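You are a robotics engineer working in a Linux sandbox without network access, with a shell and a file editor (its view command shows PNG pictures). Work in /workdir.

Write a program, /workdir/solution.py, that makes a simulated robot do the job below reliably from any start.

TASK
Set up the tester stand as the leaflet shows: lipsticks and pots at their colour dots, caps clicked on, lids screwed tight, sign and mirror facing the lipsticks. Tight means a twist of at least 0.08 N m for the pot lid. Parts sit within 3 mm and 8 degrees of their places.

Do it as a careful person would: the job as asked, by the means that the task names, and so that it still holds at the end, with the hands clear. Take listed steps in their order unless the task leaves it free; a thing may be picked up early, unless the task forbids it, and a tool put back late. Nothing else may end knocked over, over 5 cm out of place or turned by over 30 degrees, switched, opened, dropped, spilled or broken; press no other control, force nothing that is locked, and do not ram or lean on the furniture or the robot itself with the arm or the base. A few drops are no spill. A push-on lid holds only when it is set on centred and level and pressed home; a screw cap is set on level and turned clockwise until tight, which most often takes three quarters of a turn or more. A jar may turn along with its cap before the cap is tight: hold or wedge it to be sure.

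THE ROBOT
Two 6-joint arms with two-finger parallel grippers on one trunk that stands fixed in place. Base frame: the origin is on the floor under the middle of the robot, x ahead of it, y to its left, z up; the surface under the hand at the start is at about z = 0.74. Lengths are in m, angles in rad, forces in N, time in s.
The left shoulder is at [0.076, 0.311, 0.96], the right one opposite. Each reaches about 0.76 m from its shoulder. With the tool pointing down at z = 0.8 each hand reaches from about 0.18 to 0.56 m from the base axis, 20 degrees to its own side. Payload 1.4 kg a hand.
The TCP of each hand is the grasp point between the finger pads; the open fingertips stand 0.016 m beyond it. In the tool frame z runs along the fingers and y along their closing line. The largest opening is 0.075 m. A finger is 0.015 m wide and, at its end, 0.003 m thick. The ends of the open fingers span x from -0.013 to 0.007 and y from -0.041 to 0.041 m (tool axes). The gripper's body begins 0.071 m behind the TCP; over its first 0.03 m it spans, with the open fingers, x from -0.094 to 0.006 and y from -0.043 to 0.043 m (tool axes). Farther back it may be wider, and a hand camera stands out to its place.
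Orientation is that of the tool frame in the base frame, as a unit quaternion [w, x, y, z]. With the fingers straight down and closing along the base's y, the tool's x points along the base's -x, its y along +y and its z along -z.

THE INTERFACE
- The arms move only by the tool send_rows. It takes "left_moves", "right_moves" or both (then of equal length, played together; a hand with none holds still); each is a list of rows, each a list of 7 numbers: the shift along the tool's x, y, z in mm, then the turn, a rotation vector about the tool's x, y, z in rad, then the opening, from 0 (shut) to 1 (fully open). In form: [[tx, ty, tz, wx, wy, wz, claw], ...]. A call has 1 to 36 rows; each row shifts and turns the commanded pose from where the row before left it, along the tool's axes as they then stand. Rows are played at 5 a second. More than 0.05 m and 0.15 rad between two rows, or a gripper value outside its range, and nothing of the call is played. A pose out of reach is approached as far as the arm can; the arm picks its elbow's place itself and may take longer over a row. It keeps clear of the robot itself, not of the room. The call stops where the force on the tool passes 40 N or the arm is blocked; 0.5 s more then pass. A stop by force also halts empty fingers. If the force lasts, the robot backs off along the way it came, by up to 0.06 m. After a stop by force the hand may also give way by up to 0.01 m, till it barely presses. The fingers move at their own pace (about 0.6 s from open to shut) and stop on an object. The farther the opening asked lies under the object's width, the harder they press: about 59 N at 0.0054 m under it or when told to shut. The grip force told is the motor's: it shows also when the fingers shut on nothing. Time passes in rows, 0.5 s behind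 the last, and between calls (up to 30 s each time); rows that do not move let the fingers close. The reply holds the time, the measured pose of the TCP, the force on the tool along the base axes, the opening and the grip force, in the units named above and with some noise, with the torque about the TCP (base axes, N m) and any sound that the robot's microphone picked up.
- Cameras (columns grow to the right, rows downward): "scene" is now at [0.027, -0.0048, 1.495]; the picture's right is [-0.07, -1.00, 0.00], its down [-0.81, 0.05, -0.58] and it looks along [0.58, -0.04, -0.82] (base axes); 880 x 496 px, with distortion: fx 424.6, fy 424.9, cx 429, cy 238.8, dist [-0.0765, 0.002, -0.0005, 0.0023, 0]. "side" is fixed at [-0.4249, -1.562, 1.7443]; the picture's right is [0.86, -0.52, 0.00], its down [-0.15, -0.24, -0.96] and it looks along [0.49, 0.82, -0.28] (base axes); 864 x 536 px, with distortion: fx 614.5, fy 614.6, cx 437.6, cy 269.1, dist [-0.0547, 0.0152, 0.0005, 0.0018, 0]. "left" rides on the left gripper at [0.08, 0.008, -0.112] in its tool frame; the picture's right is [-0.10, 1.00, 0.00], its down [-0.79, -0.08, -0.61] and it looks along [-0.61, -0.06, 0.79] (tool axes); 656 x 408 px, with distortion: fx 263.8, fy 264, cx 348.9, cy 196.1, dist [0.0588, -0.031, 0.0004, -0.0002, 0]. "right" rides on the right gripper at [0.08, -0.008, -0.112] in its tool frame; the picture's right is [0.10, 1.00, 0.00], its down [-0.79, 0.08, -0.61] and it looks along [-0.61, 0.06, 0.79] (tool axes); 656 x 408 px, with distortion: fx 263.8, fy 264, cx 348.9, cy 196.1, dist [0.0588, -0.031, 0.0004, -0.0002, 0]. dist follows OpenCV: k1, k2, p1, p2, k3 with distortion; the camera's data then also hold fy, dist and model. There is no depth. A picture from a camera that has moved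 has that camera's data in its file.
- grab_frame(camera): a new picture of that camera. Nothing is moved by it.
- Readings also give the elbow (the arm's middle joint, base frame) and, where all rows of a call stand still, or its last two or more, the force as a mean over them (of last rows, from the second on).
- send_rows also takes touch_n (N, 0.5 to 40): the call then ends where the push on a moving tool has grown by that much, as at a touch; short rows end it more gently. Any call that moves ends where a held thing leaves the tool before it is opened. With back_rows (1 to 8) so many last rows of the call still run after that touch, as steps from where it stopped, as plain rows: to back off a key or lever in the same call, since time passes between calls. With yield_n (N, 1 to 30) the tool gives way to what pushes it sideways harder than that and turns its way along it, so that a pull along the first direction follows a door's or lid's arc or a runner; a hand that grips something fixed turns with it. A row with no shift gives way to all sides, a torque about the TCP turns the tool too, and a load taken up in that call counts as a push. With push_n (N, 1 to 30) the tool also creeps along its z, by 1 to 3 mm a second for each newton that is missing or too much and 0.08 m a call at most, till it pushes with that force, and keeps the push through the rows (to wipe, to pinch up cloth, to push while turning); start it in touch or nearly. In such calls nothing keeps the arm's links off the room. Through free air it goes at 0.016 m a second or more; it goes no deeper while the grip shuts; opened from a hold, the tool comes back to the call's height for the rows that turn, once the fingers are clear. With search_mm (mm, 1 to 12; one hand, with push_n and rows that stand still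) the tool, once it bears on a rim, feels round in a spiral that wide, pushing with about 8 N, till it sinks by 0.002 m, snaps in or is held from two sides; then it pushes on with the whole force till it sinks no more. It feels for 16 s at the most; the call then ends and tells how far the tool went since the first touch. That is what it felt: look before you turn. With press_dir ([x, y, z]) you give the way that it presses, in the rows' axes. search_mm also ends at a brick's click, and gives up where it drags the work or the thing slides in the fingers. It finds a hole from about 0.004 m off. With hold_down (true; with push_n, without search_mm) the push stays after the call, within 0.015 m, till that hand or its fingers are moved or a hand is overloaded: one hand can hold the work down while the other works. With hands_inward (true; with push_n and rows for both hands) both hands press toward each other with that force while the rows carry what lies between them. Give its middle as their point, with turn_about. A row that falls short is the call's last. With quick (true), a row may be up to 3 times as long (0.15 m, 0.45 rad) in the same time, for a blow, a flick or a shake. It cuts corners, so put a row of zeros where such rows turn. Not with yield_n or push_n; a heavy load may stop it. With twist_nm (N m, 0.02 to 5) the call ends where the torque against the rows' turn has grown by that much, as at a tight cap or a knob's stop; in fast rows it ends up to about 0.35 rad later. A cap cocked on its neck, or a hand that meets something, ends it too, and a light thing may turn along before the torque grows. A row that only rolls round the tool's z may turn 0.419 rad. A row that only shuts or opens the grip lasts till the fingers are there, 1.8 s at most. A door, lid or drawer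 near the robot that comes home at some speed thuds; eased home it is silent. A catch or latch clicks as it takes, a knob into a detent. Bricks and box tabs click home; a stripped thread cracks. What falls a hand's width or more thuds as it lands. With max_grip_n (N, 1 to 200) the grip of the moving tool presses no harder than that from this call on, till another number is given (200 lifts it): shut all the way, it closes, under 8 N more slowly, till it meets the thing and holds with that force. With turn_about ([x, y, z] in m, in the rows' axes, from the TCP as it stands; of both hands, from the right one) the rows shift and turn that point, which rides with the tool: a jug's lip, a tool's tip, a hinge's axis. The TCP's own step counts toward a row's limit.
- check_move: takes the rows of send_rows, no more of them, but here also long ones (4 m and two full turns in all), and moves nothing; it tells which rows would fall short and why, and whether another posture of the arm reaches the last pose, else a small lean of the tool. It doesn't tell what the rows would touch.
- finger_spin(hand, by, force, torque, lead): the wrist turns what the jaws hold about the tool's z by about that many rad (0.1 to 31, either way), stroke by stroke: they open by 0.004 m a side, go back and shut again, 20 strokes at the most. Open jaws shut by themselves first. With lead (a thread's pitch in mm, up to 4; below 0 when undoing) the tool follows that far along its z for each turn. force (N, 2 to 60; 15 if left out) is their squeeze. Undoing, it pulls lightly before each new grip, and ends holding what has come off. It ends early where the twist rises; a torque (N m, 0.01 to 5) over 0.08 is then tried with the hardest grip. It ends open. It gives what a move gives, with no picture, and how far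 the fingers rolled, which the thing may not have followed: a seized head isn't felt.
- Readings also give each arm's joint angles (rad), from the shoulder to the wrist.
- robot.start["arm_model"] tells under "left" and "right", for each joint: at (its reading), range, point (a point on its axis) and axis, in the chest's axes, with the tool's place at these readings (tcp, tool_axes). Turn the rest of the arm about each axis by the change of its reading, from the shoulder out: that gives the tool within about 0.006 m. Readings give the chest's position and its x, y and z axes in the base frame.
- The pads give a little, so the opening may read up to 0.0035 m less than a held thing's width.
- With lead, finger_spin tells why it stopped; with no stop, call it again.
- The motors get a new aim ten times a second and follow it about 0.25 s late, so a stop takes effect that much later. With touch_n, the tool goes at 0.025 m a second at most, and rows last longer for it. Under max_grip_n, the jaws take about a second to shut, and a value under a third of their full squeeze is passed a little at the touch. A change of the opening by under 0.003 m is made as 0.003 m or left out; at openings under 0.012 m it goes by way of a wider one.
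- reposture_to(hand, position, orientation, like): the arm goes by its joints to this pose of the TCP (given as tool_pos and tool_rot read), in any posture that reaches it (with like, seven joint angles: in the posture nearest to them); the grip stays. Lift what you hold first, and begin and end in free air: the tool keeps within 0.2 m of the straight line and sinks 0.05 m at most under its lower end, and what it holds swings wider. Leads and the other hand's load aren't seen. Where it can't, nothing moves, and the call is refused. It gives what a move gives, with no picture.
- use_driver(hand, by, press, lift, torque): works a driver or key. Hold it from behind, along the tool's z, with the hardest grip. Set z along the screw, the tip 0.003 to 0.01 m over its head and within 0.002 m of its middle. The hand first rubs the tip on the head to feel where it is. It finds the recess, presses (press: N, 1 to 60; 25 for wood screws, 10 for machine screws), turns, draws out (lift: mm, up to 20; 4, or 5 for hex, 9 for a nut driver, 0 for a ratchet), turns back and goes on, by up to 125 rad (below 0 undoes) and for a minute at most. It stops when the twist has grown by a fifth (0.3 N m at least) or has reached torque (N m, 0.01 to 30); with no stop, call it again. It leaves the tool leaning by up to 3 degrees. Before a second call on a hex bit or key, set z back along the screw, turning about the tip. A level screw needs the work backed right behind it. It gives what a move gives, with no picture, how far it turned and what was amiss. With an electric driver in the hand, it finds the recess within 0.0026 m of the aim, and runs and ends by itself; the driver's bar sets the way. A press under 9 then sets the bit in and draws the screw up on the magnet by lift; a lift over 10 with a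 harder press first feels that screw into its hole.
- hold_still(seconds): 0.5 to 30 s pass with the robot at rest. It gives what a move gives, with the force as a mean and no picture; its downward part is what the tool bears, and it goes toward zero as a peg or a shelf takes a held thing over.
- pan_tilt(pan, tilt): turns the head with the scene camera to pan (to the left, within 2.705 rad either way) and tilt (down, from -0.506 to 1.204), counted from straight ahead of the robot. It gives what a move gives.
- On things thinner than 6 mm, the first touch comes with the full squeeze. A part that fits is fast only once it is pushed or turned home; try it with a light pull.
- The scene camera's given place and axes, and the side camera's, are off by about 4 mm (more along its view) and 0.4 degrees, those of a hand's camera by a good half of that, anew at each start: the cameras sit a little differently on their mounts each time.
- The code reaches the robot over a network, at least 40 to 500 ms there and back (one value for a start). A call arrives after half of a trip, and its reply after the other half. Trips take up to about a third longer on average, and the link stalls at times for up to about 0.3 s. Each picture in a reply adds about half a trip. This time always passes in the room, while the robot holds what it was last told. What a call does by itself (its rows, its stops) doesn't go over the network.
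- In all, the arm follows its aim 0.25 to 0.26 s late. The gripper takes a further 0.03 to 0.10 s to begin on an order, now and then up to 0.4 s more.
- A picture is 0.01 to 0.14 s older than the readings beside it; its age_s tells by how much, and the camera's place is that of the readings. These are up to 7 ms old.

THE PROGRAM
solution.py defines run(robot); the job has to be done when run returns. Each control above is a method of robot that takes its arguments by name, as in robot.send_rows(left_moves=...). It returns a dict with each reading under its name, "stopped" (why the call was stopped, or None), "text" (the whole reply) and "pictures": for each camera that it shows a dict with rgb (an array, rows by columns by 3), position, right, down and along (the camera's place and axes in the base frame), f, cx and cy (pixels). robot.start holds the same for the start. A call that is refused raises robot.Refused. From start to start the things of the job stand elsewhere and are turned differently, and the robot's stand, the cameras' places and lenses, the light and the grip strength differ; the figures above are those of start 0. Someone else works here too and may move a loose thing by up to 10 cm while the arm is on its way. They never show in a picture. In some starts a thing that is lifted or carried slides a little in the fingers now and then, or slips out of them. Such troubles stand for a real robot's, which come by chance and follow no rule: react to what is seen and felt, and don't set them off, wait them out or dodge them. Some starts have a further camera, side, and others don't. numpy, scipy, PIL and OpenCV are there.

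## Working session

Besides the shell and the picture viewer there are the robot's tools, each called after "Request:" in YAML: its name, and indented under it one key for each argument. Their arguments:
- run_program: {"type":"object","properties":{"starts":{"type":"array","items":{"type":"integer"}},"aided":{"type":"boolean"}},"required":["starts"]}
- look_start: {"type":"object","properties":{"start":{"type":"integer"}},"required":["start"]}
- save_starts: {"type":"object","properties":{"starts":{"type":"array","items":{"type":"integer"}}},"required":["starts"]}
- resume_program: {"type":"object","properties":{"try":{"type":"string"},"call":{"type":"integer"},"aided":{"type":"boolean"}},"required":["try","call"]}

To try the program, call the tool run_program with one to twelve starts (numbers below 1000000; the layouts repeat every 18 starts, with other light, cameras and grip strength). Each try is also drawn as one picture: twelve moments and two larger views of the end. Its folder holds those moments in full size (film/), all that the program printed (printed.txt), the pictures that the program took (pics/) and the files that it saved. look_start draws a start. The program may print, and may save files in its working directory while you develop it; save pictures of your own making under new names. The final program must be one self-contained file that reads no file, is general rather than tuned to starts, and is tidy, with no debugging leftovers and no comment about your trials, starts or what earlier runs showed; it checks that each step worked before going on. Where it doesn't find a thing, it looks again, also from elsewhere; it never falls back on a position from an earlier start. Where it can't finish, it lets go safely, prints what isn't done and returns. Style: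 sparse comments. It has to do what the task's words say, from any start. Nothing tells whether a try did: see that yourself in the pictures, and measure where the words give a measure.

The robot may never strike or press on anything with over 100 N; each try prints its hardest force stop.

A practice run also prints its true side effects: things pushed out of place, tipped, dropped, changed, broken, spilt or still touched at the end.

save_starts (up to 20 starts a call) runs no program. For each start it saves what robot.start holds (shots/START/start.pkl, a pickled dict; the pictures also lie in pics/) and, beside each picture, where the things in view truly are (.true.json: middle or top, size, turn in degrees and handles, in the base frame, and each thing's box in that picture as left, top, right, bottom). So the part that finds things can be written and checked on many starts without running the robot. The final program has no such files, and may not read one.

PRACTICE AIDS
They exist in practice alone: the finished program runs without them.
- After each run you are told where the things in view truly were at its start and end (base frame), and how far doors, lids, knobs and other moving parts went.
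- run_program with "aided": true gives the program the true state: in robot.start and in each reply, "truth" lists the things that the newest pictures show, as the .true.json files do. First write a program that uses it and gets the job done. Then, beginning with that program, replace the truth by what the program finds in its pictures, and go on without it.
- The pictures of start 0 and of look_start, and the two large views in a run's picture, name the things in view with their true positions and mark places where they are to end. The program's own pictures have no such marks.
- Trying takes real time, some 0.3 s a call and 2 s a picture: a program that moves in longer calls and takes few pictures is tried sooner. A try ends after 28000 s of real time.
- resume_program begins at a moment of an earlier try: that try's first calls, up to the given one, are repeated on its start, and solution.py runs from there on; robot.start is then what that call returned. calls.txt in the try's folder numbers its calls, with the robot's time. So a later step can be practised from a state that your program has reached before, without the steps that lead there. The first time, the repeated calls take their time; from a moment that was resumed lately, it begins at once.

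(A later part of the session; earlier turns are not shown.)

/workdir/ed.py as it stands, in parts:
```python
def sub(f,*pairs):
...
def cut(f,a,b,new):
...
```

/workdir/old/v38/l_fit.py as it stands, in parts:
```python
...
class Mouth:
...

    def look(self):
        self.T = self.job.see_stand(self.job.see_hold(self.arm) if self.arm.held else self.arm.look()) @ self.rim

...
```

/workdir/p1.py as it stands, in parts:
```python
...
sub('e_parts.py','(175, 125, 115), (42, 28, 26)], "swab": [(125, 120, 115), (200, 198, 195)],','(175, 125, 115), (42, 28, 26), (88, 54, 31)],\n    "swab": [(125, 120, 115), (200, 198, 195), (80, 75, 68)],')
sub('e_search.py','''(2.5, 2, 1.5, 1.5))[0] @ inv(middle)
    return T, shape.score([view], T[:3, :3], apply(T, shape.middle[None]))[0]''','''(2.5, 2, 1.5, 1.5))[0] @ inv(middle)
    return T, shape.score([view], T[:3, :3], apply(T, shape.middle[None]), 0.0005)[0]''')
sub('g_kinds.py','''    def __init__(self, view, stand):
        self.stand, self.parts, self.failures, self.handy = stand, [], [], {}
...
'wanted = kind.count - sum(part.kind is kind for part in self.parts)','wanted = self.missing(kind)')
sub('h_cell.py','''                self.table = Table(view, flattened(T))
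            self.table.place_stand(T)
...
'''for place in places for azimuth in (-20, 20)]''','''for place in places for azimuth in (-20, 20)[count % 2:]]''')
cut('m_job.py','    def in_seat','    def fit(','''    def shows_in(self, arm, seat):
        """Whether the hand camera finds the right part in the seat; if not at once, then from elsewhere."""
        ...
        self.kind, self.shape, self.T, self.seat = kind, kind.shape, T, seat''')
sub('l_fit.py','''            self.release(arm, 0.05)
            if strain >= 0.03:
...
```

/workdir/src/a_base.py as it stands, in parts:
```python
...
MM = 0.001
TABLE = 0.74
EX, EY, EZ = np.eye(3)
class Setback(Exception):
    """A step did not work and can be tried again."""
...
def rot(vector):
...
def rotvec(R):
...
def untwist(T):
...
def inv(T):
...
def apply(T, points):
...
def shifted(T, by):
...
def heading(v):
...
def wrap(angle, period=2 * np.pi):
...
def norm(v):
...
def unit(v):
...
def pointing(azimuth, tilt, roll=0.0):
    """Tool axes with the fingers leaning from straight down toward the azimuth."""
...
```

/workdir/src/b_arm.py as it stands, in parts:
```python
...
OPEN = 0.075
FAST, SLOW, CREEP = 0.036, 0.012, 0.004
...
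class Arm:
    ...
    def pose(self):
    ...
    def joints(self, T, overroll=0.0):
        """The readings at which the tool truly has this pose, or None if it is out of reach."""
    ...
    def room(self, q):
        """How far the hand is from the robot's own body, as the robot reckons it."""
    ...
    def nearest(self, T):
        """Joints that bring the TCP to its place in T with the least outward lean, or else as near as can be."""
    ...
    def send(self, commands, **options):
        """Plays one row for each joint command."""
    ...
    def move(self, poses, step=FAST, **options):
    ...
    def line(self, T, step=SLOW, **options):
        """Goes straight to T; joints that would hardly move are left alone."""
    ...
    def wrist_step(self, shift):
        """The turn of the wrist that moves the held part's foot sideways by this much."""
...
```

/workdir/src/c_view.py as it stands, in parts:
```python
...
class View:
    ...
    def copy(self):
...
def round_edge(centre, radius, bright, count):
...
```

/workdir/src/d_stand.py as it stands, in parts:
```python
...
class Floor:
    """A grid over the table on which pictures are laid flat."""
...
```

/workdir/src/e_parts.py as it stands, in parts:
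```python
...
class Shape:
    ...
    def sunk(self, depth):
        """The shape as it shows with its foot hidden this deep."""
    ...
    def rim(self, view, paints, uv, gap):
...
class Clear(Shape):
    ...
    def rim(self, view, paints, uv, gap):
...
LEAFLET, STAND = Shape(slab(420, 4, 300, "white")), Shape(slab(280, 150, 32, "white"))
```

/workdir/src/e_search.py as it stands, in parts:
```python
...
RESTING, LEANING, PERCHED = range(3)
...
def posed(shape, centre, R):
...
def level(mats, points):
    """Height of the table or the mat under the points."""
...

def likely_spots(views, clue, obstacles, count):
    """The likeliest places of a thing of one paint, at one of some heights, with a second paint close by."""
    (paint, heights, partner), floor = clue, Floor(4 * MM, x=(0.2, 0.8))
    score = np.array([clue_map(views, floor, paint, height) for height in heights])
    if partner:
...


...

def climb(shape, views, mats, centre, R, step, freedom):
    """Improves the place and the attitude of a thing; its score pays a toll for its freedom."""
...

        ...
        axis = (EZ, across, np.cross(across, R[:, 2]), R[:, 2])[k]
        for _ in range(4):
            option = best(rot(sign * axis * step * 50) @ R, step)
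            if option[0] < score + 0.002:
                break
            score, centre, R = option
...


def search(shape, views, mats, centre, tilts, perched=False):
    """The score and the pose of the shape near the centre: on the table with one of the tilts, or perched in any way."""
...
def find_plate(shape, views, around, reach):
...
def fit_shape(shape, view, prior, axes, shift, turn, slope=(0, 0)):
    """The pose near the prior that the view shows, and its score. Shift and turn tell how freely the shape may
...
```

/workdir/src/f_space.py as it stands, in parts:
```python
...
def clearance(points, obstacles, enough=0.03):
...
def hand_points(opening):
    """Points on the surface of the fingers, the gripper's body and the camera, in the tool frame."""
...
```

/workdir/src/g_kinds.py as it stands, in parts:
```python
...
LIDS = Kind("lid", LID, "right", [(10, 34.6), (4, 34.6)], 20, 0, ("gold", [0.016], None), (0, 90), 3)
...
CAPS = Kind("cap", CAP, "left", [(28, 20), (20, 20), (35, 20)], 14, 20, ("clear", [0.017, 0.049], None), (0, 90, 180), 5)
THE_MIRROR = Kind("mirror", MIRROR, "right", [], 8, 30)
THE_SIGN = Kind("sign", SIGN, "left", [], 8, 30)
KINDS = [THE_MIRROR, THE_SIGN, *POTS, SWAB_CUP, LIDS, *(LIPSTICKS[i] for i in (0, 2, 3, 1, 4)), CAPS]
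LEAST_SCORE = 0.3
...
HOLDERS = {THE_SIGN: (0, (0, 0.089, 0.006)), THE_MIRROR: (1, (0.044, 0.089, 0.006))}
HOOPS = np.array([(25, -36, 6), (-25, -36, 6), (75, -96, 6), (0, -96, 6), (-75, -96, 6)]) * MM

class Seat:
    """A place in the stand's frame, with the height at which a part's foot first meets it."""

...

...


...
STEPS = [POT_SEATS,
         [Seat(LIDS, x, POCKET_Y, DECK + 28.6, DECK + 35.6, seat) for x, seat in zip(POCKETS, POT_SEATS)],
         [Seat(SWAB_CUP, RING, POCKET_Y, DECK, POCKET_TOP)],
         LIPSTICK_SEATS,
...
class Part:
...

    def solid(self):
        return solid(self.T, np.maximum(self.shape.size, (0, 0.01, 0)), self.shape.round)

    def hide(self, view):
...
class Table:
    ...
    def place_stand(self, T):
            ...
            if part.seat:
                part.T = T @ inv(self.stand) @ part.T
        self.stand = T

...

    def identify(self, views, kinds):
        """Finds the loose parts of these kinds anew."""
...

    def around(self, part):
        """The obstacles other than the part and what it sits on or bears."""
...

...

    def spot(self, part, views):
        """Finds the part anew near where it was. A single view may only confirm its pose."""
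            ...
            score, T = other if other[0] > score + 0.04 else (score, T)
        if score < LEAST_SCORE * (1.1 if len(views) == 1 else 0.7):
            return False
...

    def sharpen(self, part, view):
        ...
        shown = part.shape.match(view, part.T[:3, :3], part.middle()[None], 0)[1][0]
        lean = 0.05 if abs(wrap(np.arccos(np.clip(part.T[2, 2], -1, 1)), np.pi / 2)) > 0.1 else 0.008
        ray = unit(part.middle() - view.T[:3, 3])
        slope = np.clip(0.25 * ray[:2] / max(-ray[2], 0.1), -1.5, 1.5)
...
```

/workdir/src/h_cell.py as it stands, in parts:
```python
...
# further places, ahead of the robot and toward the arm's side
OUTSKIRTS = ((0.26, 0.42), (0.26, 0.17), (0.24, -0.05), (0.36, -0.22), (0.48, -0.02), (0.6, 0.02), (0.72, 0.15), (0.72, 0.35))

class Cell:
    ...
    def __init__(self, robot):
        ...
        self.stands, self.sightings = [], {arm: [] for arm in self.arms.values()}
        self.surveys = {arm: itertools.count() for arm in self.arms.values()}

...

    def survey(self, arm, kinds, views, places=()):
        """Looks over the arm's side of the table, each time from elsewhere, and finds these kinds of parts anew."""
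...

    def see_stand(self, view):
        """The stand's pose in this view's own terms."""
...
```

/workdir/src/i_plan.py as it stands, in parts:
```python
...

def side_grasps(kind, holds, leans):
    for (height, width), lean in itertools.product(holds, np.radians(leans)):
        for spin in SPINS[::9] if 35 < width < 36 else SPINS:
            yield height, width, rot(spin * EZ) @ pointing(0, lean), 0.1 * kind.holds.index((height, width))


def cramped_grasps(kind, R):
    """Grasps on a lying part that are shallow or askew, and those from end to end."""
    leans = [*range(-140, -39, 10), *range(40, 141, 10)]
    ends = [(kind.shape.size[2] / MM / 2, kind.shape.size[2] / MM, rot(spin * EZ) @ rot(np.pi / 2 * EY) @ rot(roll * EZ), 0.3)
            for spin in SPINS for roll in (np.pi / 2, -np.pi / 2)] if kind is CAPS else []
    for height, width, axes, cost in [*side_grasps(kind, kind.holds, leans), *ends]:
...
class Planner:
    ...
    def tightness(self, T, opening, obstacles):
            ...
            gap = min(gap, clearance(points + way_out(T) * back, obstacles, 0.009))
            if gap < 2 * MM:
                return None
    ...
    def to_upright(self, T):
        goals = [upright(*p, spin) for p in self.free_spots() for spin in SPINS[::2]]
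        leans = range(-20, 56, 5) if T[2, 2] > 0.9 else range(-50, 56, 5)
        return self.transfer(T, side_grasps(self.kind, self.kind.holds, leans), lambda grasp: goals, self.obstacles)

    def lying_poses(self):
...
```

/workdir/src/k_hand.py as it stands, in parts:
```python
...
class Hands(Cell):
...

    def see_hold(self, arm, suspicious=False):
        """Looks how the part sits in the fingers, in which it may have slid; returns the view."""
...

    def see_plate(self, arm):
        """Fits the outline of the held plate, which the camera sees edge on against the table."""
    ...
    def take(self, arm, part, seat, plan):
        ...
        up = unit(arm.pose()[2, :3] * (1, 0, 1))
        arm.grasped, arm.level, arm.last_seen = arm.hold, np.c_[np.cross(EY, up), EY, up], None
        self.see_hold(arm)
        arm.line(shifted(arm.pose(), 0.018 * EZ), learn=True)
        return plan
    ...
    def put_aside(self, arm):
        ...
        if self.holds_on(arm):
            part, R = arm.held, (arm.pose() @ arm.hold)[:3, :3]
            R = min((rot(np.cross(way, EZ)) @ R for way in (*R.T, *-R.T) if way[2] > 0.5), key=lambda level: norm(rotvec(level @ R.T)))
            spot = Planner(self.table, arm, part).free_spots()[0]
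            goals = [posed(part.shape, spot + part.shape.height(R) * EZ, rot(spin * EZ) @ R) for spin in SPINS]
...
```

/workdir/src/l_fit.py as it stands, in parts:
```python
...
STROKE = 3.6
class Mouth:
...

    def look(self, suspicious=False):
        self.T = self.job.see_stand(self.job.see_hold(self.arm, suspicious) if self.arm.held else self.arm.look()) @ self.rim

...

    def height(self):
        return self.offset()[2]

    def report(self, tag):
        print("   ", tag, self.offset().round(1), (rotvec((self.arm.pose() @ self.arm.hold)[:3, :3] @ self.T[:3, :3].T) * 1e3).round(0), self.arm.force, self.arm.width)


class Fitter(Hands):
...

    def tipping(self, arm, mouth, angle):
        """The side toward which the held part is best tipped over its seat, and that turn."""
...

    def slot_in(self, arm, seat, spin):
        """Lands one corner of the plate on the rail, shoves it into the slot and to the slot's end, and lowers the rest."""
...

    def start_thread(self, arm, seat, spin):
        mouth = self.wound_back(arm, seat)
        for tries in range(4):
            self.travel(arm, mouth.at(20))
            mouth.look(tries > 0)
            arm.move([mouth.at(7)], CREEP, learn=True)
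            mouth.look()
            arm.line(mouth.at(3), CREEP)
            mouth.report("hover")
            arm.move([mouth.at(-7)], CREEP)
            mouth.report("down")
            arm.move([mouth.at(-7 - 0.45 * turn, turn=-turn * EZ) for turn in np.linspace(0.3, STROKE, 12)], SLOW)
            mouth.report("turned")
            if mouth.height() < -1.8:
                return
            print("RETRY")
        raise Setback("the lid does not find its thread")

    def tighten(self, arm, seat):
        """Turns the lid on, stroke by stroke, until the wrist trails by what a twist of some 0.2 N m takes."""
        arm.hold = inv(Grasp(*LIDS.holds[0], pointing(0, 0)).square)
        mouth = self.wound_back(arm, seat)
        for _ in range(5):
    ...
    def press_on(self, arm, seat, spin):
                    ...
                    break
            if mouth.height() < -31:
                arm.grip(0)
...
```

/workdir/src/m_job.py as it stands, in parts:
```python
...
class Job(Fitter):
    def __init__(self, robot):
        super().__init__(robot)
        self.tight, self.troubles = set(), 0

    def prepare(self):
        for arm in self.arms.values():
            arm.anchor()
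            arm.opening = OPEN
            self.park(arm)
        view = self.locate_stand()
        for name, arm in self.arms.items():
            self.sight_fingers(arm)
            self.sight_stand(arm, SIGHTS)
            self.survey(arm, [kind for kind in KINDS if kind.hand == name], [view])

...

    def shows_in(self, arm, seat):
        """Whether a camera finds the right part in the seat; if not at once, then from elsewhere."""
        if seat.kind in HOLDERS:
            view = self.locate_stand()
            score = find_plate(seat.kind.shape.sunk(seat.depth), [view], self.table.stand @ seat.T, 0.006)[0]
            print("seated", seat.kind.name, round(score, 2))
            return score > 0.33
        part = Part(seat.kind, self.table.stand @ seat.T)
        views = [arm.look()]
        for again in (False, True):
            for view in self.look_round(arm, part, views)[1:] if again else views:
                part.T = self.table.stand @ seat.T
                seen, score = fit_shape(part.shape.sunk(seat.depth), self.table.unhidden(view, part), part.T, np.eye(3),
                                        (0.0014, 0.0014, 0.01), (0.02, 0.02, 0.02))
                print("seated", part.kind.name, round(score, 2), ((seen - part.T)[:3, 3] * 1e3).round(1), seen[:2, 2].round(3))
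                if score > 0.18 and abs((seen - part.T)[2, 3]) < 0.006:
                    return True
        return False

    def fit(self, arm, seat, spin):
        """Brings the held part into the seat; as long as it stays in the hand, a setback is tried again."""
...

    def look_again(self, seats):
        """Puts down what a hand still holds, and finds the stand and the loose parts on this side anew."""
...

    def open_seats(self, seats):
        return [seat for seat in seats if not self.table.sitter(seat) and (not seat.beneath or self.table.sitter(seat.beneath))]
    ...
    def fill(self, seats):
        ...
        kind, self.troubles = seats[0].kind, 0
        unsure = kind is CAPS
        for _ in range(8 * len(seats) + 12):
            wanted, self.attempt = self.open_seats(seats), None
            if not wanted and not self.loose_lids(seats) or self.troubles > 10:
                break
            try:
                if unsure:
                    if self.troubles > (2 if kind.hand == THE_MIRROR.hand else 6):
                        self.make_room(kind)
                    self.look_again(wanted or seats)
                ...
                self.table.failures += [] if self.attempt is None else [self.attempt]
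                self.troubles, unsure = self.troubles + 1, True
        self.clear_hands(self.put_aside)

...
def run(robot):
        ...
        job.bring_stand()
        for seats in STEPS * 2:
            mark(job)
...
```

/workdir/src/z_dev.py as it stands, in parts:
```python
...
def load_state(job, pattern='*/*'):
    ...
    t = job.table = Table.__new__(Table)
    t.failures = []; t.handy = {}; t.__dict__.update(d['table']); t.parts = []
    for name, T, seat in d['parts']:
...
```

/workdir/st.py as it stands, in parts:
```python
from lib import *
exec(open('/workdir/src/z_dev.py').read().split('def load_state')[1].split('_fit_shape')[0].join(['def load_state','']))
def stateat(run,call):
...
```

```bash
cd /workdir && cat > /tmp/e1.py <<'EOF'
from ed import *
sub('e_search.py', '''def climb(shape, views, mats, centre, R, step, freedom):''', '''def levelled(shape, R):
    """The attitude nearest to R in which the shape stands or lies flat."""
    ways = [R[:, 2], unit(EZ - R[2, 2] * R[:, 2])] if shape.round else R.T
    way = max((sign * way for way in ways for sign in (1, -1)), key=lambda way: way[2])
    return rot(unit(np.cross(way, EZ)) * np.arccos(min(way[2], 1))) @ R


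def climb(shape, views, mats, centre, R, step, freedom):''',
'''def likely_spots(views, clue, obstacles, count):
    """The likeliest places of a thing of one paint, at one of some heights, with a second paint close by."""
    (paint, heights, partner), floor = clue, Floor(4 * MM, x=(0.2, 0.8))
''', '''def likely_spots(views, clue, obstacles, count, perched):
    """The likeliest places of a thing of one paint, at one of some heights, with a second paint close by."""
    (paint, heights, partner), floor = clue, Floor(4 * MM, x=(0.16, 0.8))
    heights = np.arange(0.01, 0.075, 0.012) if perched else heights
''')
cut('g_kinds.py', '    def identify(self, views, kinds):', '    def around(self, part):', '''    def identify(self, views, kinds, perched=False):
        """Finds the loose parts of these kinds anew; or the missing ones, which may be perched on something."""
        views, before = [view.copy() for view in views], self.parts
        self.parts = [part for part in self.parts if perched or part.seat or part.kind not in kinds]
        for part, view in itertools.product(self.parts, views):
            if part.kind is not THE_SIGN and (perched or part.seat or part.kind is THE_MIRROR):
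                part.hide(view)
        for kind in filter(self.missing, kinds):
            wanted = self.missing(kind)
            for view in views if kind is CAPS else ():
                self.hide_bright(view, perched)
            if kind in HOLDERS:
                found = [find_plate(kind.shape, views, T, 0.012) for T in [self.holder(kind)] + [part.T for part in before if part.kind is kind]]
            else:
                spots = likely_spots(views, kind.clue, self.fixed if perched else self.obstacles(), 3 * wanted + 1, perched)
                found = [search(kind.shape, views, self.mats, spot, kind.tilts, perched) for spot in spots]
            if perched: print("perched", kind.name, [(round(score, 2), T is not None and apply(T, kind.shape.middle).round(3)) for score, T in found])
            found = [(score, T) for score, T in found if score > LEAST_SCORE]
            for score, T in sorted(found, key=lambda pair: -pair[0] * 0.8 ** self.failed_at(pair[1], np.pi)):
                core = apply(T, np.outer((0.3, 0.5, 0.7, 0.9), kind.shape.size * EZ))
                if wanted and clearance(core, [part.solid() for part in self.parts] if perched else self.obstacles()) > 0.002:
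                    wanted -= 1
                    self.parts.append(Part(kind, T))
                    print("found", kind.name, round(score, 2), self.parts[-1].middle(), T[:3, 2].round(2))
                    for view in views if kind is not THE_SIGN else ():
                        self.parts[-1].hide(view)

    def hide_bright(self, view, keep_stand):
        """Hides what a clear cap could be mistaken for."""
        for at in HOOPS:
            view.hide(apply(self.mats[0], round_edge(at / MM + 7 * EZ, 14, 1, 12)[:, :3]), 1)
        if not keep_stand:
            view.hide(apply(self.stand, STAND.hull), 1)
        view.hide(apply(self.leaflet, LEAFLET.hull), 1)
        for part in self.parts:
            part.hide(view)

''')
cut('g_kinds.py', '    def spot(self, part, views):', '        if score < LEAST_SCORE * (1.1', '''    def freedom(self, part):
        R, middle = part.T[:3, :3], part.middle()
        if middle[2] - part.shape.height(R) > level(self.mats, middle) + 0.004:
            return PERCHED
        return LEANING if norm(rotvec(levelled(part.shape, R) @ R.T)) > 0.12 else RESTING

    def spot(self, part, views):
        """Finds the part anew near where it was. A single view may only confirm its pose."""
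        views, shape = [self.unhidden(view, part) for view in views], part.shape
        if part.kind in HOLDERS:
            score, T = find_plate(shape, views, part.T, 0.012)
            print("spot plate", round(score, 2), (T - part.T)[:3, 3])
        else:
            centre, freedom = part.middle(), self.freedom(part)
            R = part.T[:3, :3] if freedom else levelled(shape, part.T[:3, :3])
            for step in (0.003, 0.002, 0.001):
                score, centre, R, _ = climb(shape, views, self.mats, centre, R, step, freedom)
            T, other = posed(shape, centre, R), search(shape, views, self.mats, centre, part.kind.tilts)
            if len(views) == 1 and (freedom == PERCHED or other[0] > score + 0.05 or norm(centre - part.middle()) > 0.006):
                return False
            if len(views) > 1 and (freedom == PERCHED or max(score, other[0]) < 0.4):
                other = max(other, search(shape, views, self.mats, centre, (), True), key=lambda found: found[0])
            print("spot", len(views), part.kind.name, round(score, 2), round(other[0], 2), (centre - part.middle()) * 1e3, freedom)
            score, T = other if other[0] > score + 0.04 else (score, T)
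''')
sub('g_kinds.py', '''        lean = 0.05 if abs(wrap(np.arccos(np.clip(part.T[2, 2], -1, 1)), np.pi / 2)) > 0.1 else 0.008
''', '''        lean = 0.05 if self.freedom(part) else 0.008
''', '''            part.T = T
        return shown''', '''            sunk = level(self.mats, part.middle()) - apply(T, part.shape.hull)[:, 2].min()
            part.T = shifted(T, max(sunk - 1 * MM, 0) * EZ)
        return shown''')
sub('i_plan.py', '''            if gap < 2 * MM:''', '''            if gap < self.table.margin:''',
'''def side_grasps(kind, holds, leans):
    for (height, width), lean in itertools.product(holds, np.radians(leans)):
        for spin in SPINS[::9] if 35 < width < 36 else SPINS:
            yield height, width, rot(spin * EZ) @ pointing(0, lean), 0.1 * kind.holds.index((height, width))
''', '''def side_grasps(kind, holds, leans):
    for (height, width), lean in itertools.product(holds, np.radians(leans)):
        for spin in SPINS[::9] if 35 < width < 36 else SPINS:
            yield height, width, rot(spin * EZ) @ pointing(0, lean), 0.1 * kind.holds.index((height, width))


def edge_grasps(ways):
    """The same grasps with the front edge of the pads, for a part that stands against a wall."""
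    for height, width, axes, cost in ways:
        yield height, width, axes, cost + 0.3, np.zeros(3), 6, -3.5 * MM * axes[:, 0]
''',
'''        leans = range(-20, 56, 5) if T[2, 2] > 0.9 else range(-50, 56, 5)
        return self.transfer(T, side_grasps(self.kind, self.kind.holds, leans), lambda grasp: goals, self.obstacles)
''', '''        ways = list(side_grasps(self.kind, self.kind.holds, range(-20 if T[2, 2] > 0.9 else -50, 56, 5)))
        ways += list(edge_grasps(ways)) if self.table.margin < 0 and T is self.part.T else []
        return self.transfer(T, ways, lambda grasp: goals, self.obstacles)
''')
cut('k_hand.py', '    def see_hold(self, arm', '    def see_plate(self, arm):', '''    def see_hold(self, arm, first=False):
        """Looks how the part sits in the fingers; returns the view."""
        part, view = arm.held, arm.look()
        if part.kind not in HOLDERS and (first or part.kind is not CAPS):
            T, score = fit_shape(part.shape, view, view.tool @ arm.grasped, view.tool[:3, :3] @ arm.level,
                                 (0.004, 0.0003, 0.001), (0.004, 0.015, 0.004))
            print("hold", round(score, 2), (untwist(inv(view.tool) @ T @ inv(arm.hold)) * 1e3).round(1))
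            arm.hold = inv(view.tool) @ T
        part.T = view.tool @ arm.hold
        return view

''')
sub('k_hand.py', '''        arm.grasped, arm.level, arm.last_seen = arm.hold, np.c_[np.cross(EY, up), EY, up], None
        self.see_hold(arm)
''', '''        arm.grasped, arm.level = arm.hold, np.c_[np.cross(EY, up), EY, up]
        self.see_hold(arm, True)
''', '''            part, R = arm.held, (arm.pose() @ arm.hold)[:3, :3]
            R = min((rot(np.cross(way, EZ)) @ R for way in (*R.T, *-R.T) if way[2] > 0.5), key=lambda level: norm(rotvec(level @ R.T)))
''', '''            part, R = arm.held, levelled(arm.held.shape, (arm.pose() @ arm.hold)[:3, :3])
''')
sub('l_fit.py', '''    def look(self, suspicious=False):
        self.T = self.job.see_stand(self.job.see_hold(self.arm, suspicious) if''', '''    def look(self):
        self.T = self.job.see_stand(self.job.see_hold(self.arm) if''',
'''    def height(self):
        return self.offset()[2]
''', '''    def height(self):
        return self.offset()[2]

    def aside(self):
        return norm(self.offset()[:2])
''')
cut('l_fit.py', '    def tipping(self, arm, mouth, angle):', '    def slot_in(self, arm, seat, spin):', '''    def tipping(self, arm, seat, spin, tried):
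        """The seat's mouth, the side toward which the held part is best tipped over it, and that turn."""
        obstacles, width, options = self.table.obstacles(arm.held), round(arm.width, 3), []
        for more, quarters, share in itertools.product((0, 0.8, -0.8, 1.6, -1.6) if arm.held.shape.round else (0,), (0, 2, 1, -1), (1, 0.6, 0.3)):
            mouth = Mouth(self, arm, seat, spin + more)
            bearing = heading(arm.base - mouth.T[:3, 3])
            if not arm.held.shape.round:
                bearing -= wrap(bearing - heading(mouth.T[:3, 0]) - np.pi / 4, np.pi / 2)
            side = rot((bearing + quarters * np.pi / 2) * EZ)[:, 0]
            tip = np.cross(EZ, side) * min(0.2, 0.005 / width) * share
            poses = mouth.at(-6, turn=tip), mouth.at(10, turn=tip), mouth.at(-6)
            if all(arm.joints(T) is not None for T in poses):
                q = arm.joints(poses[0])
                gap = min(clearance(apply(poses[0], hand_points(width)), obstacles, 0.007), arm.room(q) - 0.015,
                          clearance(apply(poses[2], hand_points(width + 0.009)), obstacles, 0.007) + 0.003)
                cost = 0.1 * (quarters != 0) + 0.1 * (quarters % 2) + 0.15 * abs(more) + 0.15 * sum(side @ other > 0.9 for other in tried)
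                options.append((cost - share - 150 * gap + 3 * max(0.9 - q[2], 0), mouth, side, tip))
        return min(options, key=lambda option: option[0])[1:] if options else (Mouth(self, arm, seat, spin), EX, np.zeros(3))

    def insert(self, arm, seat, spin):
        """Dips the foot's low edge into the seat, shoves it against the wall there, and rights the part as it sinks."""
        tried, width = [], arm.width / MM
        for short, vigour in ((3.5, 0.85), (3.5, 1.3), (0.27 * width, 0.85), (2, 1.3), (0.2 * width, 1.3)):
            mouth, side, tip = self.tipping(arm, seat, spin, tried)
            print("    tip", norm(tip).round(2), side.round(1), round(heading(mouth.rim[:3, 0]) - spin, 1))
            self.travel(arm, mouth.at(18, -short * side, tip))
            mouth.look()
            arm.move([mouth.at(7, -short * side, tip)], CREEP, learn=True)
            arm.move([mouth.at(-2, -short * side, tip)], CREEP)
            mouth.report("touch")
            if 4.5 < mouth.height() < 14:
                print("NOTE slid")
                slid = (1 - mouth.height()) * MM * arm.pose()[2, :3] * (1, 0, 1)
                arm.hold, arm.grasped = shifted(arm.hold, slid), shifted(arm.grasped, slid)
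            touched = mouth.height()
            shove, down = arm.wrist_step(vigour * arm.width * side), arm.nearest(mouth.at(-1, turn=tip)) - arm.nearest(mouth.at(0, turn=tip))
            bearing = arm.command + np.clip(0.5 - touched, 0, 2.5) * down
            arm.send([bearing + a * shove + b * down
                      for a, b in ((0, 0), (0.4, 0), (0.7, 0), (1, 0), (1, 0), (1, 2), (1, 4), (1, 4), (0.5, 4), (0.2, 4))])
            mouth.report("shoved")
            if mouth.height() < np.clip(touched, 0.8, 4.5) - 2.5 and mouth.aside() < 8:
                reach = self.reach(arm, seat)
                arm.move([mouth.at(-min(8, reach), turn=tip / 2), mouth.at(-reach - 0.5)], CREEP)
                mouth.report("end")
                if mouth.height() < (-6 if tried else -0.6 * reach) and mouth.aside() < 6:
                    return
            print("RETRY")
            tried.append(side)
            arm.move([shifted(arm.pose(), (12 - min(mouth.height(), 0)) * MM * EZ)], SLOW)
        raise Setback("the %s does not go in" % seat.kind.name)

''')
cut('l_fit.py', '    def start_thread(self, arm, seat, spin):', '    def tighten(self, arm, seat):', '''    def start_thread(self, arm, seat, spin):
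        """Sets the lid on its pot and turns it for one stroke, in which it has to sink."""
        mouth, turns = self.wound_back(arm, seat), np.linspace(0.3, STROKE, 12)
        for _ in range(4):
            self.travel(arm, mouth.at(20))
            mouth.look()
            arm.move([mouth.at(7)], CREEP, learn=True)
            mouth.look()
            arm.line(mouth.at(3), CREEP)
            mouth.report("hover")
            arm.move([mouth.at(-7)], CREEP)
            mouth.report("down")
            landed = mouth.height()
            arm.move([mouth.at(-7 - 0.45 * turn, turn=-turn * EZ) for turn in turns], SLOW)
            mouth.report("turned")
            if mouth.height() < -1.8 or mouth.height() < min(landed, 6) - 1 and mouth.aside() < 2.5:
                return
            print("RETRY")
            arm.move([mouth.at(landed - 2, turn=-turn * EZ) for turn in (*turns[::-1], -0.1)], SLOW)
        raise Setback("the lid does not find its thread")

''')
sub('l_fit.py', '''        for tries in range(4):
            self.travel(arm, mouth.at(22))
            mouth.look(tries > 0)
''', '''        for _ in range(4):
            self.travel(arm, mouth.at(22))
            mouth.look()
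''', '''            if mouth.height() < -31:''', '''            if mouth.height() < -26:''')
sub('z_dev.py', "t.failures = []; t.handy = {};", "t.failures = []; t.handy = {}; t.margin = 2 * MM;")
EOF
python3 /tmp/e1.py && grep -h "down \|turned" runs/041*/dbg.txt | grep "^    " | awk '{print}' | python3 -c "
import sys,re
import numpy as np
L=[(l.split()[0],np.array(re.search(r'\[(.*?)\]',l)[1].split(),float)) for l in sys.stdin]
for (a,p),(b,q) in zip(L,L[1:]):
    if a=='down' and b=='turned': print('(%.1f %.1f|%.1f)'%(p[2],q[2],np.hypot(*q[:2])),end=' ')
"; grep -h "^    \(27\|36\|43\) " runs/041*/dbg.txt | python3 -c "
import sys,re
import numpy as np
d={}
for l in sys.stdin: d.setdefault(l.split()[0],[]).append(float(re.search(r'\[(.*?)\]',l)[1].split()[2]))
print()
for k,v in d.items(): print(k,np.sort(v))
"
```

```text
(-1.0 -1.1|6.4) (-3.6 -5.5|0.3) (-2.7 -7.2|2.1) (-2.3 -6.1|0.4) (-1.0 -0.8|3.4) (-0.9 -5.0|1.3) (-3.4 -4.5|0.9) (-3.2 -4.7|0.5) (-4.0 -7.9|0.4) (-1.7 -5.8|0.7) (-2.0 -6.5|2.0) (-1.4 -0.9|15.6) (-1.9 -3.2|0.4) (-1.3 -5.4|1.3) (-5.1 -8.9|0.6) (-3.6 -5.0|1.3) (-1.9 -4.8|0.4) (-3.8 -5.0|1.3) (-4.5 -5.7|0.4) (-2.8 -4.1|1.6) (-3.4 -4.5|0.7) (-3.6 -8.2|0.0) (-4.0 -8.7|0.9) (-3.2 -5.0|1.6) (-5.7 -6.7|0.7) (-3.1 -4.3|0.5) (-3.8 -7.5|1.0) (-1.3 10.6|19.5) (10.9 11.0|43.6) (6.6 13.9|40.5) (6.7 7.9|4.1) (10.0 8.0|1.2) (9.0 7.4|4.7) (10.5 7.4|14.4) (9.0 9.3|7.1) (10.8 14.9|10.5) (9.5 8.9|2.3) (6.4 6.5|3.6) (10.0 21.6|32.1) (11.3 15.5|28.4) (9.3 10.7|20.5) (9.7 11.2|18.5) (7.6 7.0|36.1) (9.5 10.8|18.8) (9.7 12.8|31.6) (10.3 12.8|18.4) (4.5 4.7|3.8) (9.8 12.7|15.9) (10.1 13.0|17.6) (4.4 5.5|4.0) (9.8 12.4|16.5) (9.5 12.7|16.1) (10.4 11.8|12.1) (9.3 10.5|16.8) (9.3 10.3|17.0) (9.9 10.8|16.7) (7.7 11.5|1.7) (12.7 9.1|15.8) (3.1 7.4|21.5) (9.0 6.8|21.4) (10.4 12.5|9.7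) (10.8 12.2|15.8) (10.4 11.1|16.4) (10.6 10.4|17.3) (10.8 10.9|16.1) (3.0 8.4|4.1) (10.3 9.8|16.4) (2.3 7.6|6.4) (11.4 12.5|7.2) (10.8 10.6|17.2) (3.0 8.0|4.3) (10.7 9.4|16.8) (8.7 9.1|16.8) (10.1 8.7|17.3) (9.9 8.3|18.0) (9.3 8.8|17.7) (10.4 11.0|15.3) (9.7 10.2|17.5) (9.6 9.5|18.8) (9.5 9.1|17.5) (9.0 8.1|16.3) (9.6 8.8|18.1) (7.6 5.9|17.8) (9.1 7.0|17.9) (10.0 5.4|2.7) (9.7 6.5|3.1) (9.4 4.9|3.1) (8.9 4.5|3.5) (10.6 9.6|14.8) (1.0 5.5|14.8) (6.4 4.1|17.0) (5.6 3.0|20.5) (10.7 13.8|17.6) (10.0 13.3|17.6) (10.4 13.2|13.6) (9.4 11.7|14.2) (9.8 9.6|30.5) (10.0 11.5|15.8) (2.9 6.8|3.5) (10.6 10.7|15.0) (10.7 6.8|2.5) (10.4 9.8|13.1) (10.1 10.2|16.8) (2.2 7.6|4.1) (9.9 9.5|15.4) (10.2 9.3|16.5) (10.1 9.6|16.3) (9.1 9.4|16.2) (10.8 15.5|14.2) (12.0 15.4|43.7) (10.2 10.2|4.8) (9.6 9.5|4.9) (10.3 16.0|18.0) (11.2 16.2|24.5) (10.1 16.3|36.4) (9.3 13.6|25.0) (9.1 14.2|28.1) (9.2 10.0|4.3) (16.3 18.4|12.6) (11.9 16.0|12.5) (10.2 10.8|6.4) (10.6 14.0|14.6) (9.4 16.1|5.9) (9.8 10.8|5.9) (9.1 10.0|5.2) (9.5 14.8|27.2) (8.4 9.3|7.0) (8.8 16.7|44.5) 
27 [-29.  -28.2 -28.1 -28.  -28.  -27.7 -27.7 -27.4 -27.4 -27.3 -27.3 -27.2
 -27.2 -27.1 -27.1 -27.1 -27.  -27.  -26.9 -26.9 -26.9 -26.8 -26.8 -26.7
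 -26.5 -26.5 -26.5 -26.4 -26.2 -26.1 -26.1 -26.1 -26.1 -25.9 -25.9 -25.8
 -25.8 -25.5 -25.3 -25.1 -22.9 -22.8 -22.8 -22.5 -22.5 -22.4 -22.1 -21.9
 -21.7 -21.6 -21.5 -21.2 -20.8 -20.3 -19.8 -19.5 -19.4 -17.7]
36 [-38.4 -38.2 -38.1 -37.7 -37.7 -37.1 -36.9 -36.5 -36.5 -36.4 -36.3 -36.3
 -36.2 -36.2 -36.2 -36.1 -36.1 -36.1 -36.  -36.  -36.  -36.  -35.9 -35.8
 -35.8 -35.7 -35.6 -35.5 -35.5 -35.4 -35.3 -35.3 -35.3 -35.2 -35.2 -35.2
 -35.2 -35.2 -35.1 -35.  -34.8 -33.7 -33.6 -32.7 -23.6 -23.5 -23.3 -23.3
 -23.2 -22.4 -22.2 -22.1 -21.8 -21.8 -21.6 -21.1 -20. ]
43 [-41.7 -40.8 -39.9 -39.7 -39.7 -39.3 -39.2 -39.2 -39.2 -39.1 -39.1 -39.1
 -39.  -39.  -38.7 -38.7 -38.5 -38.4 -38.3 -38.3 -38.2 -38.2 -38.2 -38.1
 -38.1 -38.1 -38.  -38.  -38.  -37.9 -37.8 -37.7 -37.5 -37.4 -37.3 -37.3
 -37.2 -37.1 -36.8 -36.5 -36.3 -36.3 -35.7 -34.4]
```

```bash
cd /workdir && cat > /tmp/e2.py <<'EOF'
from ed import *
cut('h_cell.py', '    def survey(self, arm, kinds, views, places=()):', '    def see_stand(self, view):', '''    def scan(self, arm, sights):
        """Views of these places, with the hand rolled differently from one scan to the next."""
        roll, views = next(self.rolls[arm]), []
        arm.opening = OPEN
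        for k, (x, y, azimuth) in enumerate(sights):
            T = self.facing(arm, np.array([x, y, TABLE + 0.01]), np.radians(azimuth) * arm.side, roll=roll * (-1) ** k, distance=0.15)
            if T is not None:
                self.travel(arm, T)
                views.append(arm.look())
        return views

    def survey(self, arm, overview, sights=()):
        """Looks over the arm's side of the table and finds the parts that belong there anew; returns the views."""
        x, y = self.table.mats[arm.side > 0][:2, 3]
        views = [overview] + self.scan(arm, [(x + ahead, y - outward * arm.side, azimuth) for ahead, outward, azimuth in SURVEY] + list(sights))
        keep_views(views)
        self.table.identify(views, kinds_for(arm))
        return views

''')
sub('h_cell.py', '''        self.surveys = {arm: itertools.count() for arm in self.arms.values()}''',
 '''        self.rolls = {arm: itertools.cycle((0, 0.8, -0.8)) for arm in self.arms.values()}''',
 '''OUTSKIRTS = ((0.26, 0.42), (0.26, 0.17), (0.24, -0.05), (0.36, -0.22), (0.48, -0.02), (0.6, 0.02), (0.72, 0.15), (0.72, 0.35))''',
 '''OUTSKIRTS = ((0.26, 0.45), (0.22, 0.17), (0.2, -0.05), (0.36, -0.22), (0.48, -0.02), (0.6, 0.02), (0.72, 0.15), (0.72, 0.35))''')
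sub('g_kinds.py', '''class Seat:
''', '''def kinds_for(arm):
    return [kind for kind in KINDS if kind.hand == arm.name]


class Seat:
''', '''            found = [(score, T) for score, T in found if score > LEAST_SCORE]
            for score, T in sorted(found, key=lambda pair: -pair[0] * 0.8 ** self.failed_at(pair[1], np.pi)):
                core = apply(T, np.outer((0.3, 0.5, 0.7, 0.9), kind.shape.size * EZ))
                if wanted and clearance(''', '''            found = [(score * 0.8 ** self.failed_at(T, np.pi), T) for score, T in found if score > LEAST_SCORE]
            for score, T in sorted(found, key=lambda pair: -pair[0]):
                core = apply(T, np.outer((0.3, 0.5, 0.7, 0.9), kind.shape.size * EZ))
                if score < LEAST_SCORE and not perched and kind not in HOLDERS:
                    break
                if wanted and clearance(''')
sub('m_job.py', '''        self.tight, self.troubles = set(), 0''', '''        self.tight, self.troubles, self.patience = set(), 0, 36''',
'''        for name, arm in self.arms.items():
            self.sight_fingers(arm)
            self.sight_stand(arm, SIGHTS)
            self.survey(arm, [kind for kind in KINDS if kind.hand == name], [view])''',
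'''        for arm in self.arms.values():
            self.sight_fingers(arm)
            self.sight_stand(arm, SIGHTS)
            self.survey(arm, view)''')
cut('m_job.py', '    def shows_in(self, arm, seat):', '    def fit(self, arm, seat, spin):', '''    def shows_in(self, arm, seat):
        """Whether the cameras find the right part in the seat."""
        shape, fits = seat.kind.shape.sunk(-1 if seat.beneath else seat.depth), []
        if seat.kind in HOLDERS:
            view = self.locate_stand()
            score = find_plate(shape, [view], self.table.stand @ seat.T, 0.006)[0]
            print("seated", seat.kind.name, round(score, 2))
            return score > 0.33
        for view in self.look_round(arm, Part(seat.kind, self.table.stand @ seat.T), [arm.look()]):
            with contextlib.suppress(Setback):
                part = Part(seat.kind, self.see_stand(view) @ seat.T)
                seen, score = fit_shape(shape, self.table.unhidden(view, part), part.T, np.eye(3), (0.0014, 0.0014, 0.01), (0.02,) * 3)
                print("seated", part.kind.name, round(score, 2), ((seen - part.T)[:3, 3] * 1e3).round(1), seen[:2, 2].round(3))
                fits += [(score, (seen - part.T)[2, 3])] if score else []
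        score, rise = np.median(fits or [(0, 0)], 0)
        return score > 0.27 and rise < (0.009 if seat.beneath else 0.0045)

''')
cut('m_job.py', '    def look_again(self, seats):', '    def open_seats(self, seats):', '''    def lost(self, seats):
        """The kinds of parts for these seats of which one is missing."""
        return [kind for kind in dict.fromkeys(seat.kind for seat in seats)
                if self.table.missing(kind) and not (kind is CAPS and self.table.loose(kind))]

    def look_again(self, seats):
        """Puts down what a hand still holds and finds the stand and the parts anew; a lost one in its seat, too, or anywhere."""
        table, arm = self.table, self.arms[seats[0].kind.hand]
        sights = [(*hand.pose()[:2, 3], azimuth) for hand in self.arms.values() if hand.held for azimuth in (-20, 20)]
        for hand in self.arms.values():
            self.put_aside(hand)
        views = self.survey(arm, self.locate_stand(), sights)
        for seat in self.open_seats(seats):
            if seat.kind in self.lost(seats) and seat.kind is not CAPS and self.shows_in(arm, seat):
                table.parts.append(Part(seat.kind, table.stand @ seat.T, seat))
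        if self.lost(seats):
            sights = [(*apply(table.stand, along * EX)[:2], azimuth) for along, azimuth in ((-0.1, -20), (-0.04, 20), (0.04, -20), (0.1, 20))]
            views += self.scan(arm, sights + [(x, -y * arm.side, 0) for x, y in OUTSKIRTS])
            keep_views(views)
            table.identify(views, kinds_for(arm))
            table.identify(views, self.lost(seats), True)
            for part, seat in itertools.product(table.parts, seats):
                if not part.seat and not table.sitter(seat) and part.sits_in(seat, table.stand):
                    part.T, part.seat = table.stand @ seat.T, seat

    def make_room(self, kind):
        """The plate on this side may hide or hem in a part; once the lids are on, it can go to the sign's slot early."""
        seats = [SPARE_SLOT, *STEPS[-1]]
        if kind not in HOLDERS and len(self.tight) == LIDS.count and not any(map(self.table.sitter, seats + STEPS[-2])):
            if choice := self.choose([seat for seat in seats if seat.kind.hand == kind.hand]):
                self.bring(*choice)

''')
sub('g_kinds.py', '''    def solid(self):
        return solid(self.T, np.maximum''', '''    def sits_in(self, seat, stand):
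        off = inv(stand @ seat.T) @ self.T
        return seat.kind is self.kind is not CAPS and norm(apply(off, self.shape.middle) - self.shape.middle) < 0.004 and off[2, 2] > 0.985

    def solid(self):
        return solid(self.T, np.maximum''')
sub('m_job.py', '''            if not wanted and not self.loose_lids(seats) or self.troubles > 10:
                break
            try:
                if unsure:
                    if self.troubles > (2 if kind.hand == THE_MIRROR.hand else 6):
''', '''            if not wanted and not self.loose_lids(seats) or self.troubles > 9 or not self.patience:
                break
            self.table.margin = (2 if self.troubles < 4 else -2 if self.troubles < 6 else -5) * MM
            try:
                if unsure:
                    if self.troubles > (3 if kind.hand == THE_MIRROR.hand else 7):
''', '''                self.troubles, unsure = self.troubles + 1, True
''', '''                self.troubles, self.patience, unsure = self.troubles + 1, self.patience - 1, True
''', '''        for seats in STEPS * 2:''', '''        for seats in STEPS[:-2] * 2 + STEPS[-2:] * 2:''',
'''        unsure = kind is CAPS
''', '''        unsure = kind is CAPS or bool(self.lost(seats))
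''')
EOF
python3 /tmp/e2.py && ./build.sh && cat lib.py | head -60 && cat t12.py && ls runs | tail -12 && ls t2*.py t3*.py && head -20 t29.py t30.py t31.py
```

```text
import glob,pickle,time,sys,os,json
for _f in sorted(glob.glob('/workdir/src/[a-y]_*.py')): exec(compile(open(_f).read(),_f,'exec'))
np.set_printoptions(precision=4,suppress=True,linewidth=170)
def show(im,name='v/a.png'): cv2.imwrite('/workdir/'+name,im[...,::-1])
def start(s): return pickle.load(open(f'/workdir/shots/{s}/start.pkl','rb'))
class FakeStart:
    def __init__(s,st): s.start=st
def dots(im,uv,z,col=(0,255,0),r=1):
    for u in uv.reshape(-1,2): cv2.circle(im,tuple(int(a) for a in ((u+.5)*z-.5).round()),r,col,-1)
def zoom(im,z): return cv2.resize(im,None,fx=z,fy=z,interpolation=cv2.INTER_CUBIC)
def tile(ims,cols):
    H=max(i.shape[0] for i in ims);W=max(i.shape[1] for i in ims)
    ims=[cv2.copyMakeBorder(i,0,H-i.shape[0],0,W-i.shape[1],0) for i in ims]
    while len(ims)%cols: ims.append(ims[0]*0)
    return np.vstack([np.hstack(ims[i:i+cols]) for i in range(0,len(ims),cols)])
def loadlog(run):
    return pickle.load(open(glob.glob(f'/workdir/runs/{run}*/log.pkl')[0],'rb'))
def unpack(r):
    r=dict(r);r['pictures']={c:{**p,'rgb':cv2.imdecode(p['rgb'],-1)} for c,p in r['pictures'].items()};return r
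def commands(log,state=None):
    """yields index, hand, list of commanded joints per row, reading after"""
    cmd={};arms={h:Arm(FakeStart(log[0][2]),h) for h in ('left','right')}
    if state: cmd={h:forward(arms[h].side,v['command']) for h,v in pickle.load(open(state,'rb'))['arms'].items()}
    for i,(name,k,r) in enumerate(log):
        if name=='reposture_to':
            cmd[k['hand']]=frame(k['position'],Rotation.from_quat(np.roll(k['orientation'],-1)).as_matrix());arms[k['hand']].read(r)
        if name=='send_rows':
            h='left' if 'left_moves' in k else 'right';a=arms[h];qs=[backward(a.side,cmd[h])];q0=a.q
            for row in k[h+'_moves']:
                cmd[h]=cmd[h]@twist(np.array(row[:6])*[1e-3,1e-3,1e-3,1,1,1]);qs.append(backward(a.side,cmd[h]))
            a.read(r);yield i,h,np.array(qs),q0,a.q,r
def loadviews(s=None):
    out=[]
    for d in pickle.load(open('/workdir/views.pkl','rb')):
        if s is not None and d['s']!=s: continue
        w=View.__new__(View);w.__dict__.update(d);w.rgb=cv2.imdecode(d['png'],-1);w.free=cv2.imdecode(d['free'],-1);del w.png;out.append(w)
    return out
def things(s): return json.load(open(f'/workdir/shots/{s}/pics/000_scene.true.json'))['things']
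def truepose(t,h=None):
    h=h or t['size'][2];R=rot(np.radians(t['yaw'])*EZ)@rot(np.radians(t['tilt'])*EY)
    return frame(np.array(t['centre'])-R[:,2]*h/2,R)
def sceneview(s):
    """scene view with its pose corrected on the true boxes"""
    v=View(start(s)['pictures']['scene']);P=[];U=[]
    for t in things(s):
        if 'box' in t and t['tilt']==0 and t['name'] in('tester lipstick','cream pot','swab cup','tester mirror','tester sign','tester stand'):
            C=np.array(list(itertools.product((-.5,.5),repeat=3)))*t['size']@rot(np.radians(t['yaw'])*EZ).T+t['centre'];P.append(C);b=t['box'];U.append([(b[0]+b[2])/2,(b[1]+b[3])/2])
    P=np.array(P);T0=v.T.copy()
    def res(x):
        v.T=T0@twist(x);u=v.project(P);return np.r_[((u.min(1)+u.max(1))/2-U).ravel(),x/([.012]*3+[.014]*3)]
    x,_=gauss_newton(res,np.zeros(6),3);res(x);return v
def loadsurvey(s):
    d=pickle.load(open(glob.glob(f'/workdir/runs/0[01][09]_start{s}/survey.pkl')[0],'rb'));out=[]
    for x in d['views']:
        w=View.__new__(View);w.__dict__.update(x);w.rgb=cv2.imdecode(x['png'],-1);w.free=cv2.imdecode(x['free'],-1);del w.png;out.append(w)
    d['views']=out
    try: X=pickle.load(open('/workdir/recal.pkl','rb'))
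    except OSError: return d
    for h,vs in (('left',out[1:7]),('right',out[7:])):
        a=Arm(FakeStart(_st0()),h);a.tune(X[s,h])
from lib import *
import builtins
def table_for(s,quiet=True):
    d=loadsurvey(s);fn=f'v/table{s}.pkl'
    t=Table(d['stand']);t.see_fixtures(d['views'][0])
    if os.path.exists(fn):
        for name,T in pickle.load(open(fn,'rb')): t.parts.append(Part([k for k in KINDS if k.name==name][0],T))
    else:
        t.identify(d['views'],KINDS);pickle.dump([(p.kind.name,p.T) for p in t.parts],open(fn,'wb'))
    return t
if __name__=='__main__':
  for s in map(int,sys.argv[1:]):
    t=table_for(s);t.place_stand(upright(.335,-.05 if s!=11 else -.01,TABLE,-np.pi/2))
    arms={h:Arm(FakeStart(start(0)),h) for h in('left','right')};out=[];t0=time.time()
    for seats in STEPS:
        seats=list(seats);fails=0
        while seats and fails<len(seats):
            seat=seats[0];arm=arms[seat.kind.hand]
            plans=[(Planner(t,arm,p).plan(seat),p) for p in t.loose(seat.kind)]
            plans=sorted([x for x in plans if x[0]],key=lambda x:x[0][0])
            sp=[SPARE_SLOT,STEPS[-1][0]][seat.kind.hand=='left']
            if not plans and seat.kind in (SWAB_CUP,CAPS) and not t.sitter(sp):
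                pl=t.loose(sp.kind)[0];x=Planner(t,arm,pl).plan(sp);pl.T=t.stand@sp.T;pl.seat=sp;out.append('PARK'+str(x and round(x[0],1)));continue
            if not plans: seats.append(seats.pop(0));fails+=1;continue
            plan,p=plans[0];o=seat.kind.name.split()[0][:4]
            for k in range(5):
                cost,g,goal,final=plan;o+=f"({np.degrees(np.arctan2(-g.square[2,0],-g.square[2,2])):.0f}"+('E' if g.width>.04 else '')+(f"p{np.degrees(g.skew):.0f}" if g.skew else '')+('n' if g.opening-g.width<.01 else '')+f" {cost:.1f})"
                p.T=goal
                if final: p.T=t.stand@seat.T;p.seat=seat;break
                plan=Planner(t,arm,p).plan(seat)
                if not plan: o+='STUCK';break
            out+=[o]*('(0 0.' not in o[:10]);seats.pop(0);fails=0
        out+=['NO:'+x.kind.name for x in seats]
    print('>',s,round(time.time()-t0),*out,flush=True)
040_start8
040_start9
041_start18
041_start19
041_start20
041_start30
041_start31
041_start32
041_start33
041_start34
041_start35
999_replay
t2.py
t20.py
t21.py
t22.py
t23.py
t24.py
t25.py
t26.py
t27.py
t28.py
t29.py
t3.py
t30.py
t31.py
==> t29.py <==
from rs import *
def hook(g,job):
    old=job.tipping
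    def tipping(arm,mouth,angle):
        bearing=heading(arm.base-mouth.T[:3,3]);obstacles=job.table.obstacles(arm.held);print(arm.held.kind.name,mouth.T[:3,3],'tool z',mouth.at(0)[:3,2],'x',mouth.at(0)[:3,0])
        if 'brown' in arm.held.kind.name:
          for quarters,share in itertools.product((0,2,1,-1),(1,.6,.3)):
            side=rot((bearing+quarters*np.pi/2)*EZ)[:,0];tip=np.cross(EZ,side)*angle*share
            if all(arm.joints(mouth.at(up,turn=tip)) is not None for up in (-6,10)):
                T=mouth.at(-6,turn=tip);q=arm.joints(T)
                print(quarters,share,round(clearance(apply(T,hand_points(round(arm.width,3))),obstacles,.007),4),round(arm.room(q)-.015,4),q[2].round(2))
        return old(arm,mouth,angle)
    job.tipping=tipping
replay('041_start32',519,625,hook,3)

==> t30.py <==
from st import *
for run,call in (('040_start9',472),('040_start9',1421),('040_start8',1435),('040_start8',647),('040_start11',None),('040_start5',1080),('040_start3',926)):
    d=glob.glob(f'runs/{run}*')[0]
    if call is None: call=max(int(f[-10:-6]) for f in glob.glob(d+'/*.state'))
    call=min((int(f[-10:-6]) for f in glob.glob(d+'/*.state')),key=lambda c:abs(c-call))
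    job=stateat(run,call);log=job.robot.log;i=call
    while not(log[i][0]=='grab_frame' and log[i][1]['camera']=='scene'): i-=1
    v=View(unpack(log[i][2])['pictures']['scene']);v.T=job.head@v.T;T=find_stand(v)
    print(run,i,[(s.kind.name,bool(job.table.sitter(s)),round(find_plate(s.kind.shape.sunk(s.depth),[v],T@s.T,0.004)[0],2)) for s in (SPARE_SLOT,STEPS[5][0],STEPS[6][0])])

==> t31.py <==
from st import *
job=stateat('040_start5',710);L,R=job.arms['left'],job.arms['right']
def q2(arm,p,lean):
    q=arm.joints(frame(p,pointing(heading(p-arm.base),np.radians(lean))));return '----' if q is None else '%.2f'%q[2]
for x in (.32,.335,.35):
  for y in (-.07,-.05,-.03,-.01):
    S=upright(x,y,TABLE,-np.pi/2)
    b=apply(S,np.array([.1,-.046,.0264+.033]));c=apply(S,np.array([.1,-.046,.078+.038+.008]));g=apply(S,np.array([-.098,.01,.0556+.02+.02]));gp=apply(S,np.array([-.098,.01,.034+.033+.007]))
    print(x,y,'brown',[q2(L,b,l) for l in (0,5,10,20)],'cap',[q2(L,c,l) for l in (0,10,20)],'green lid',q2(R,g,0),'pot',[q2(R,gp,l) for l in (-8,0,8)])
```

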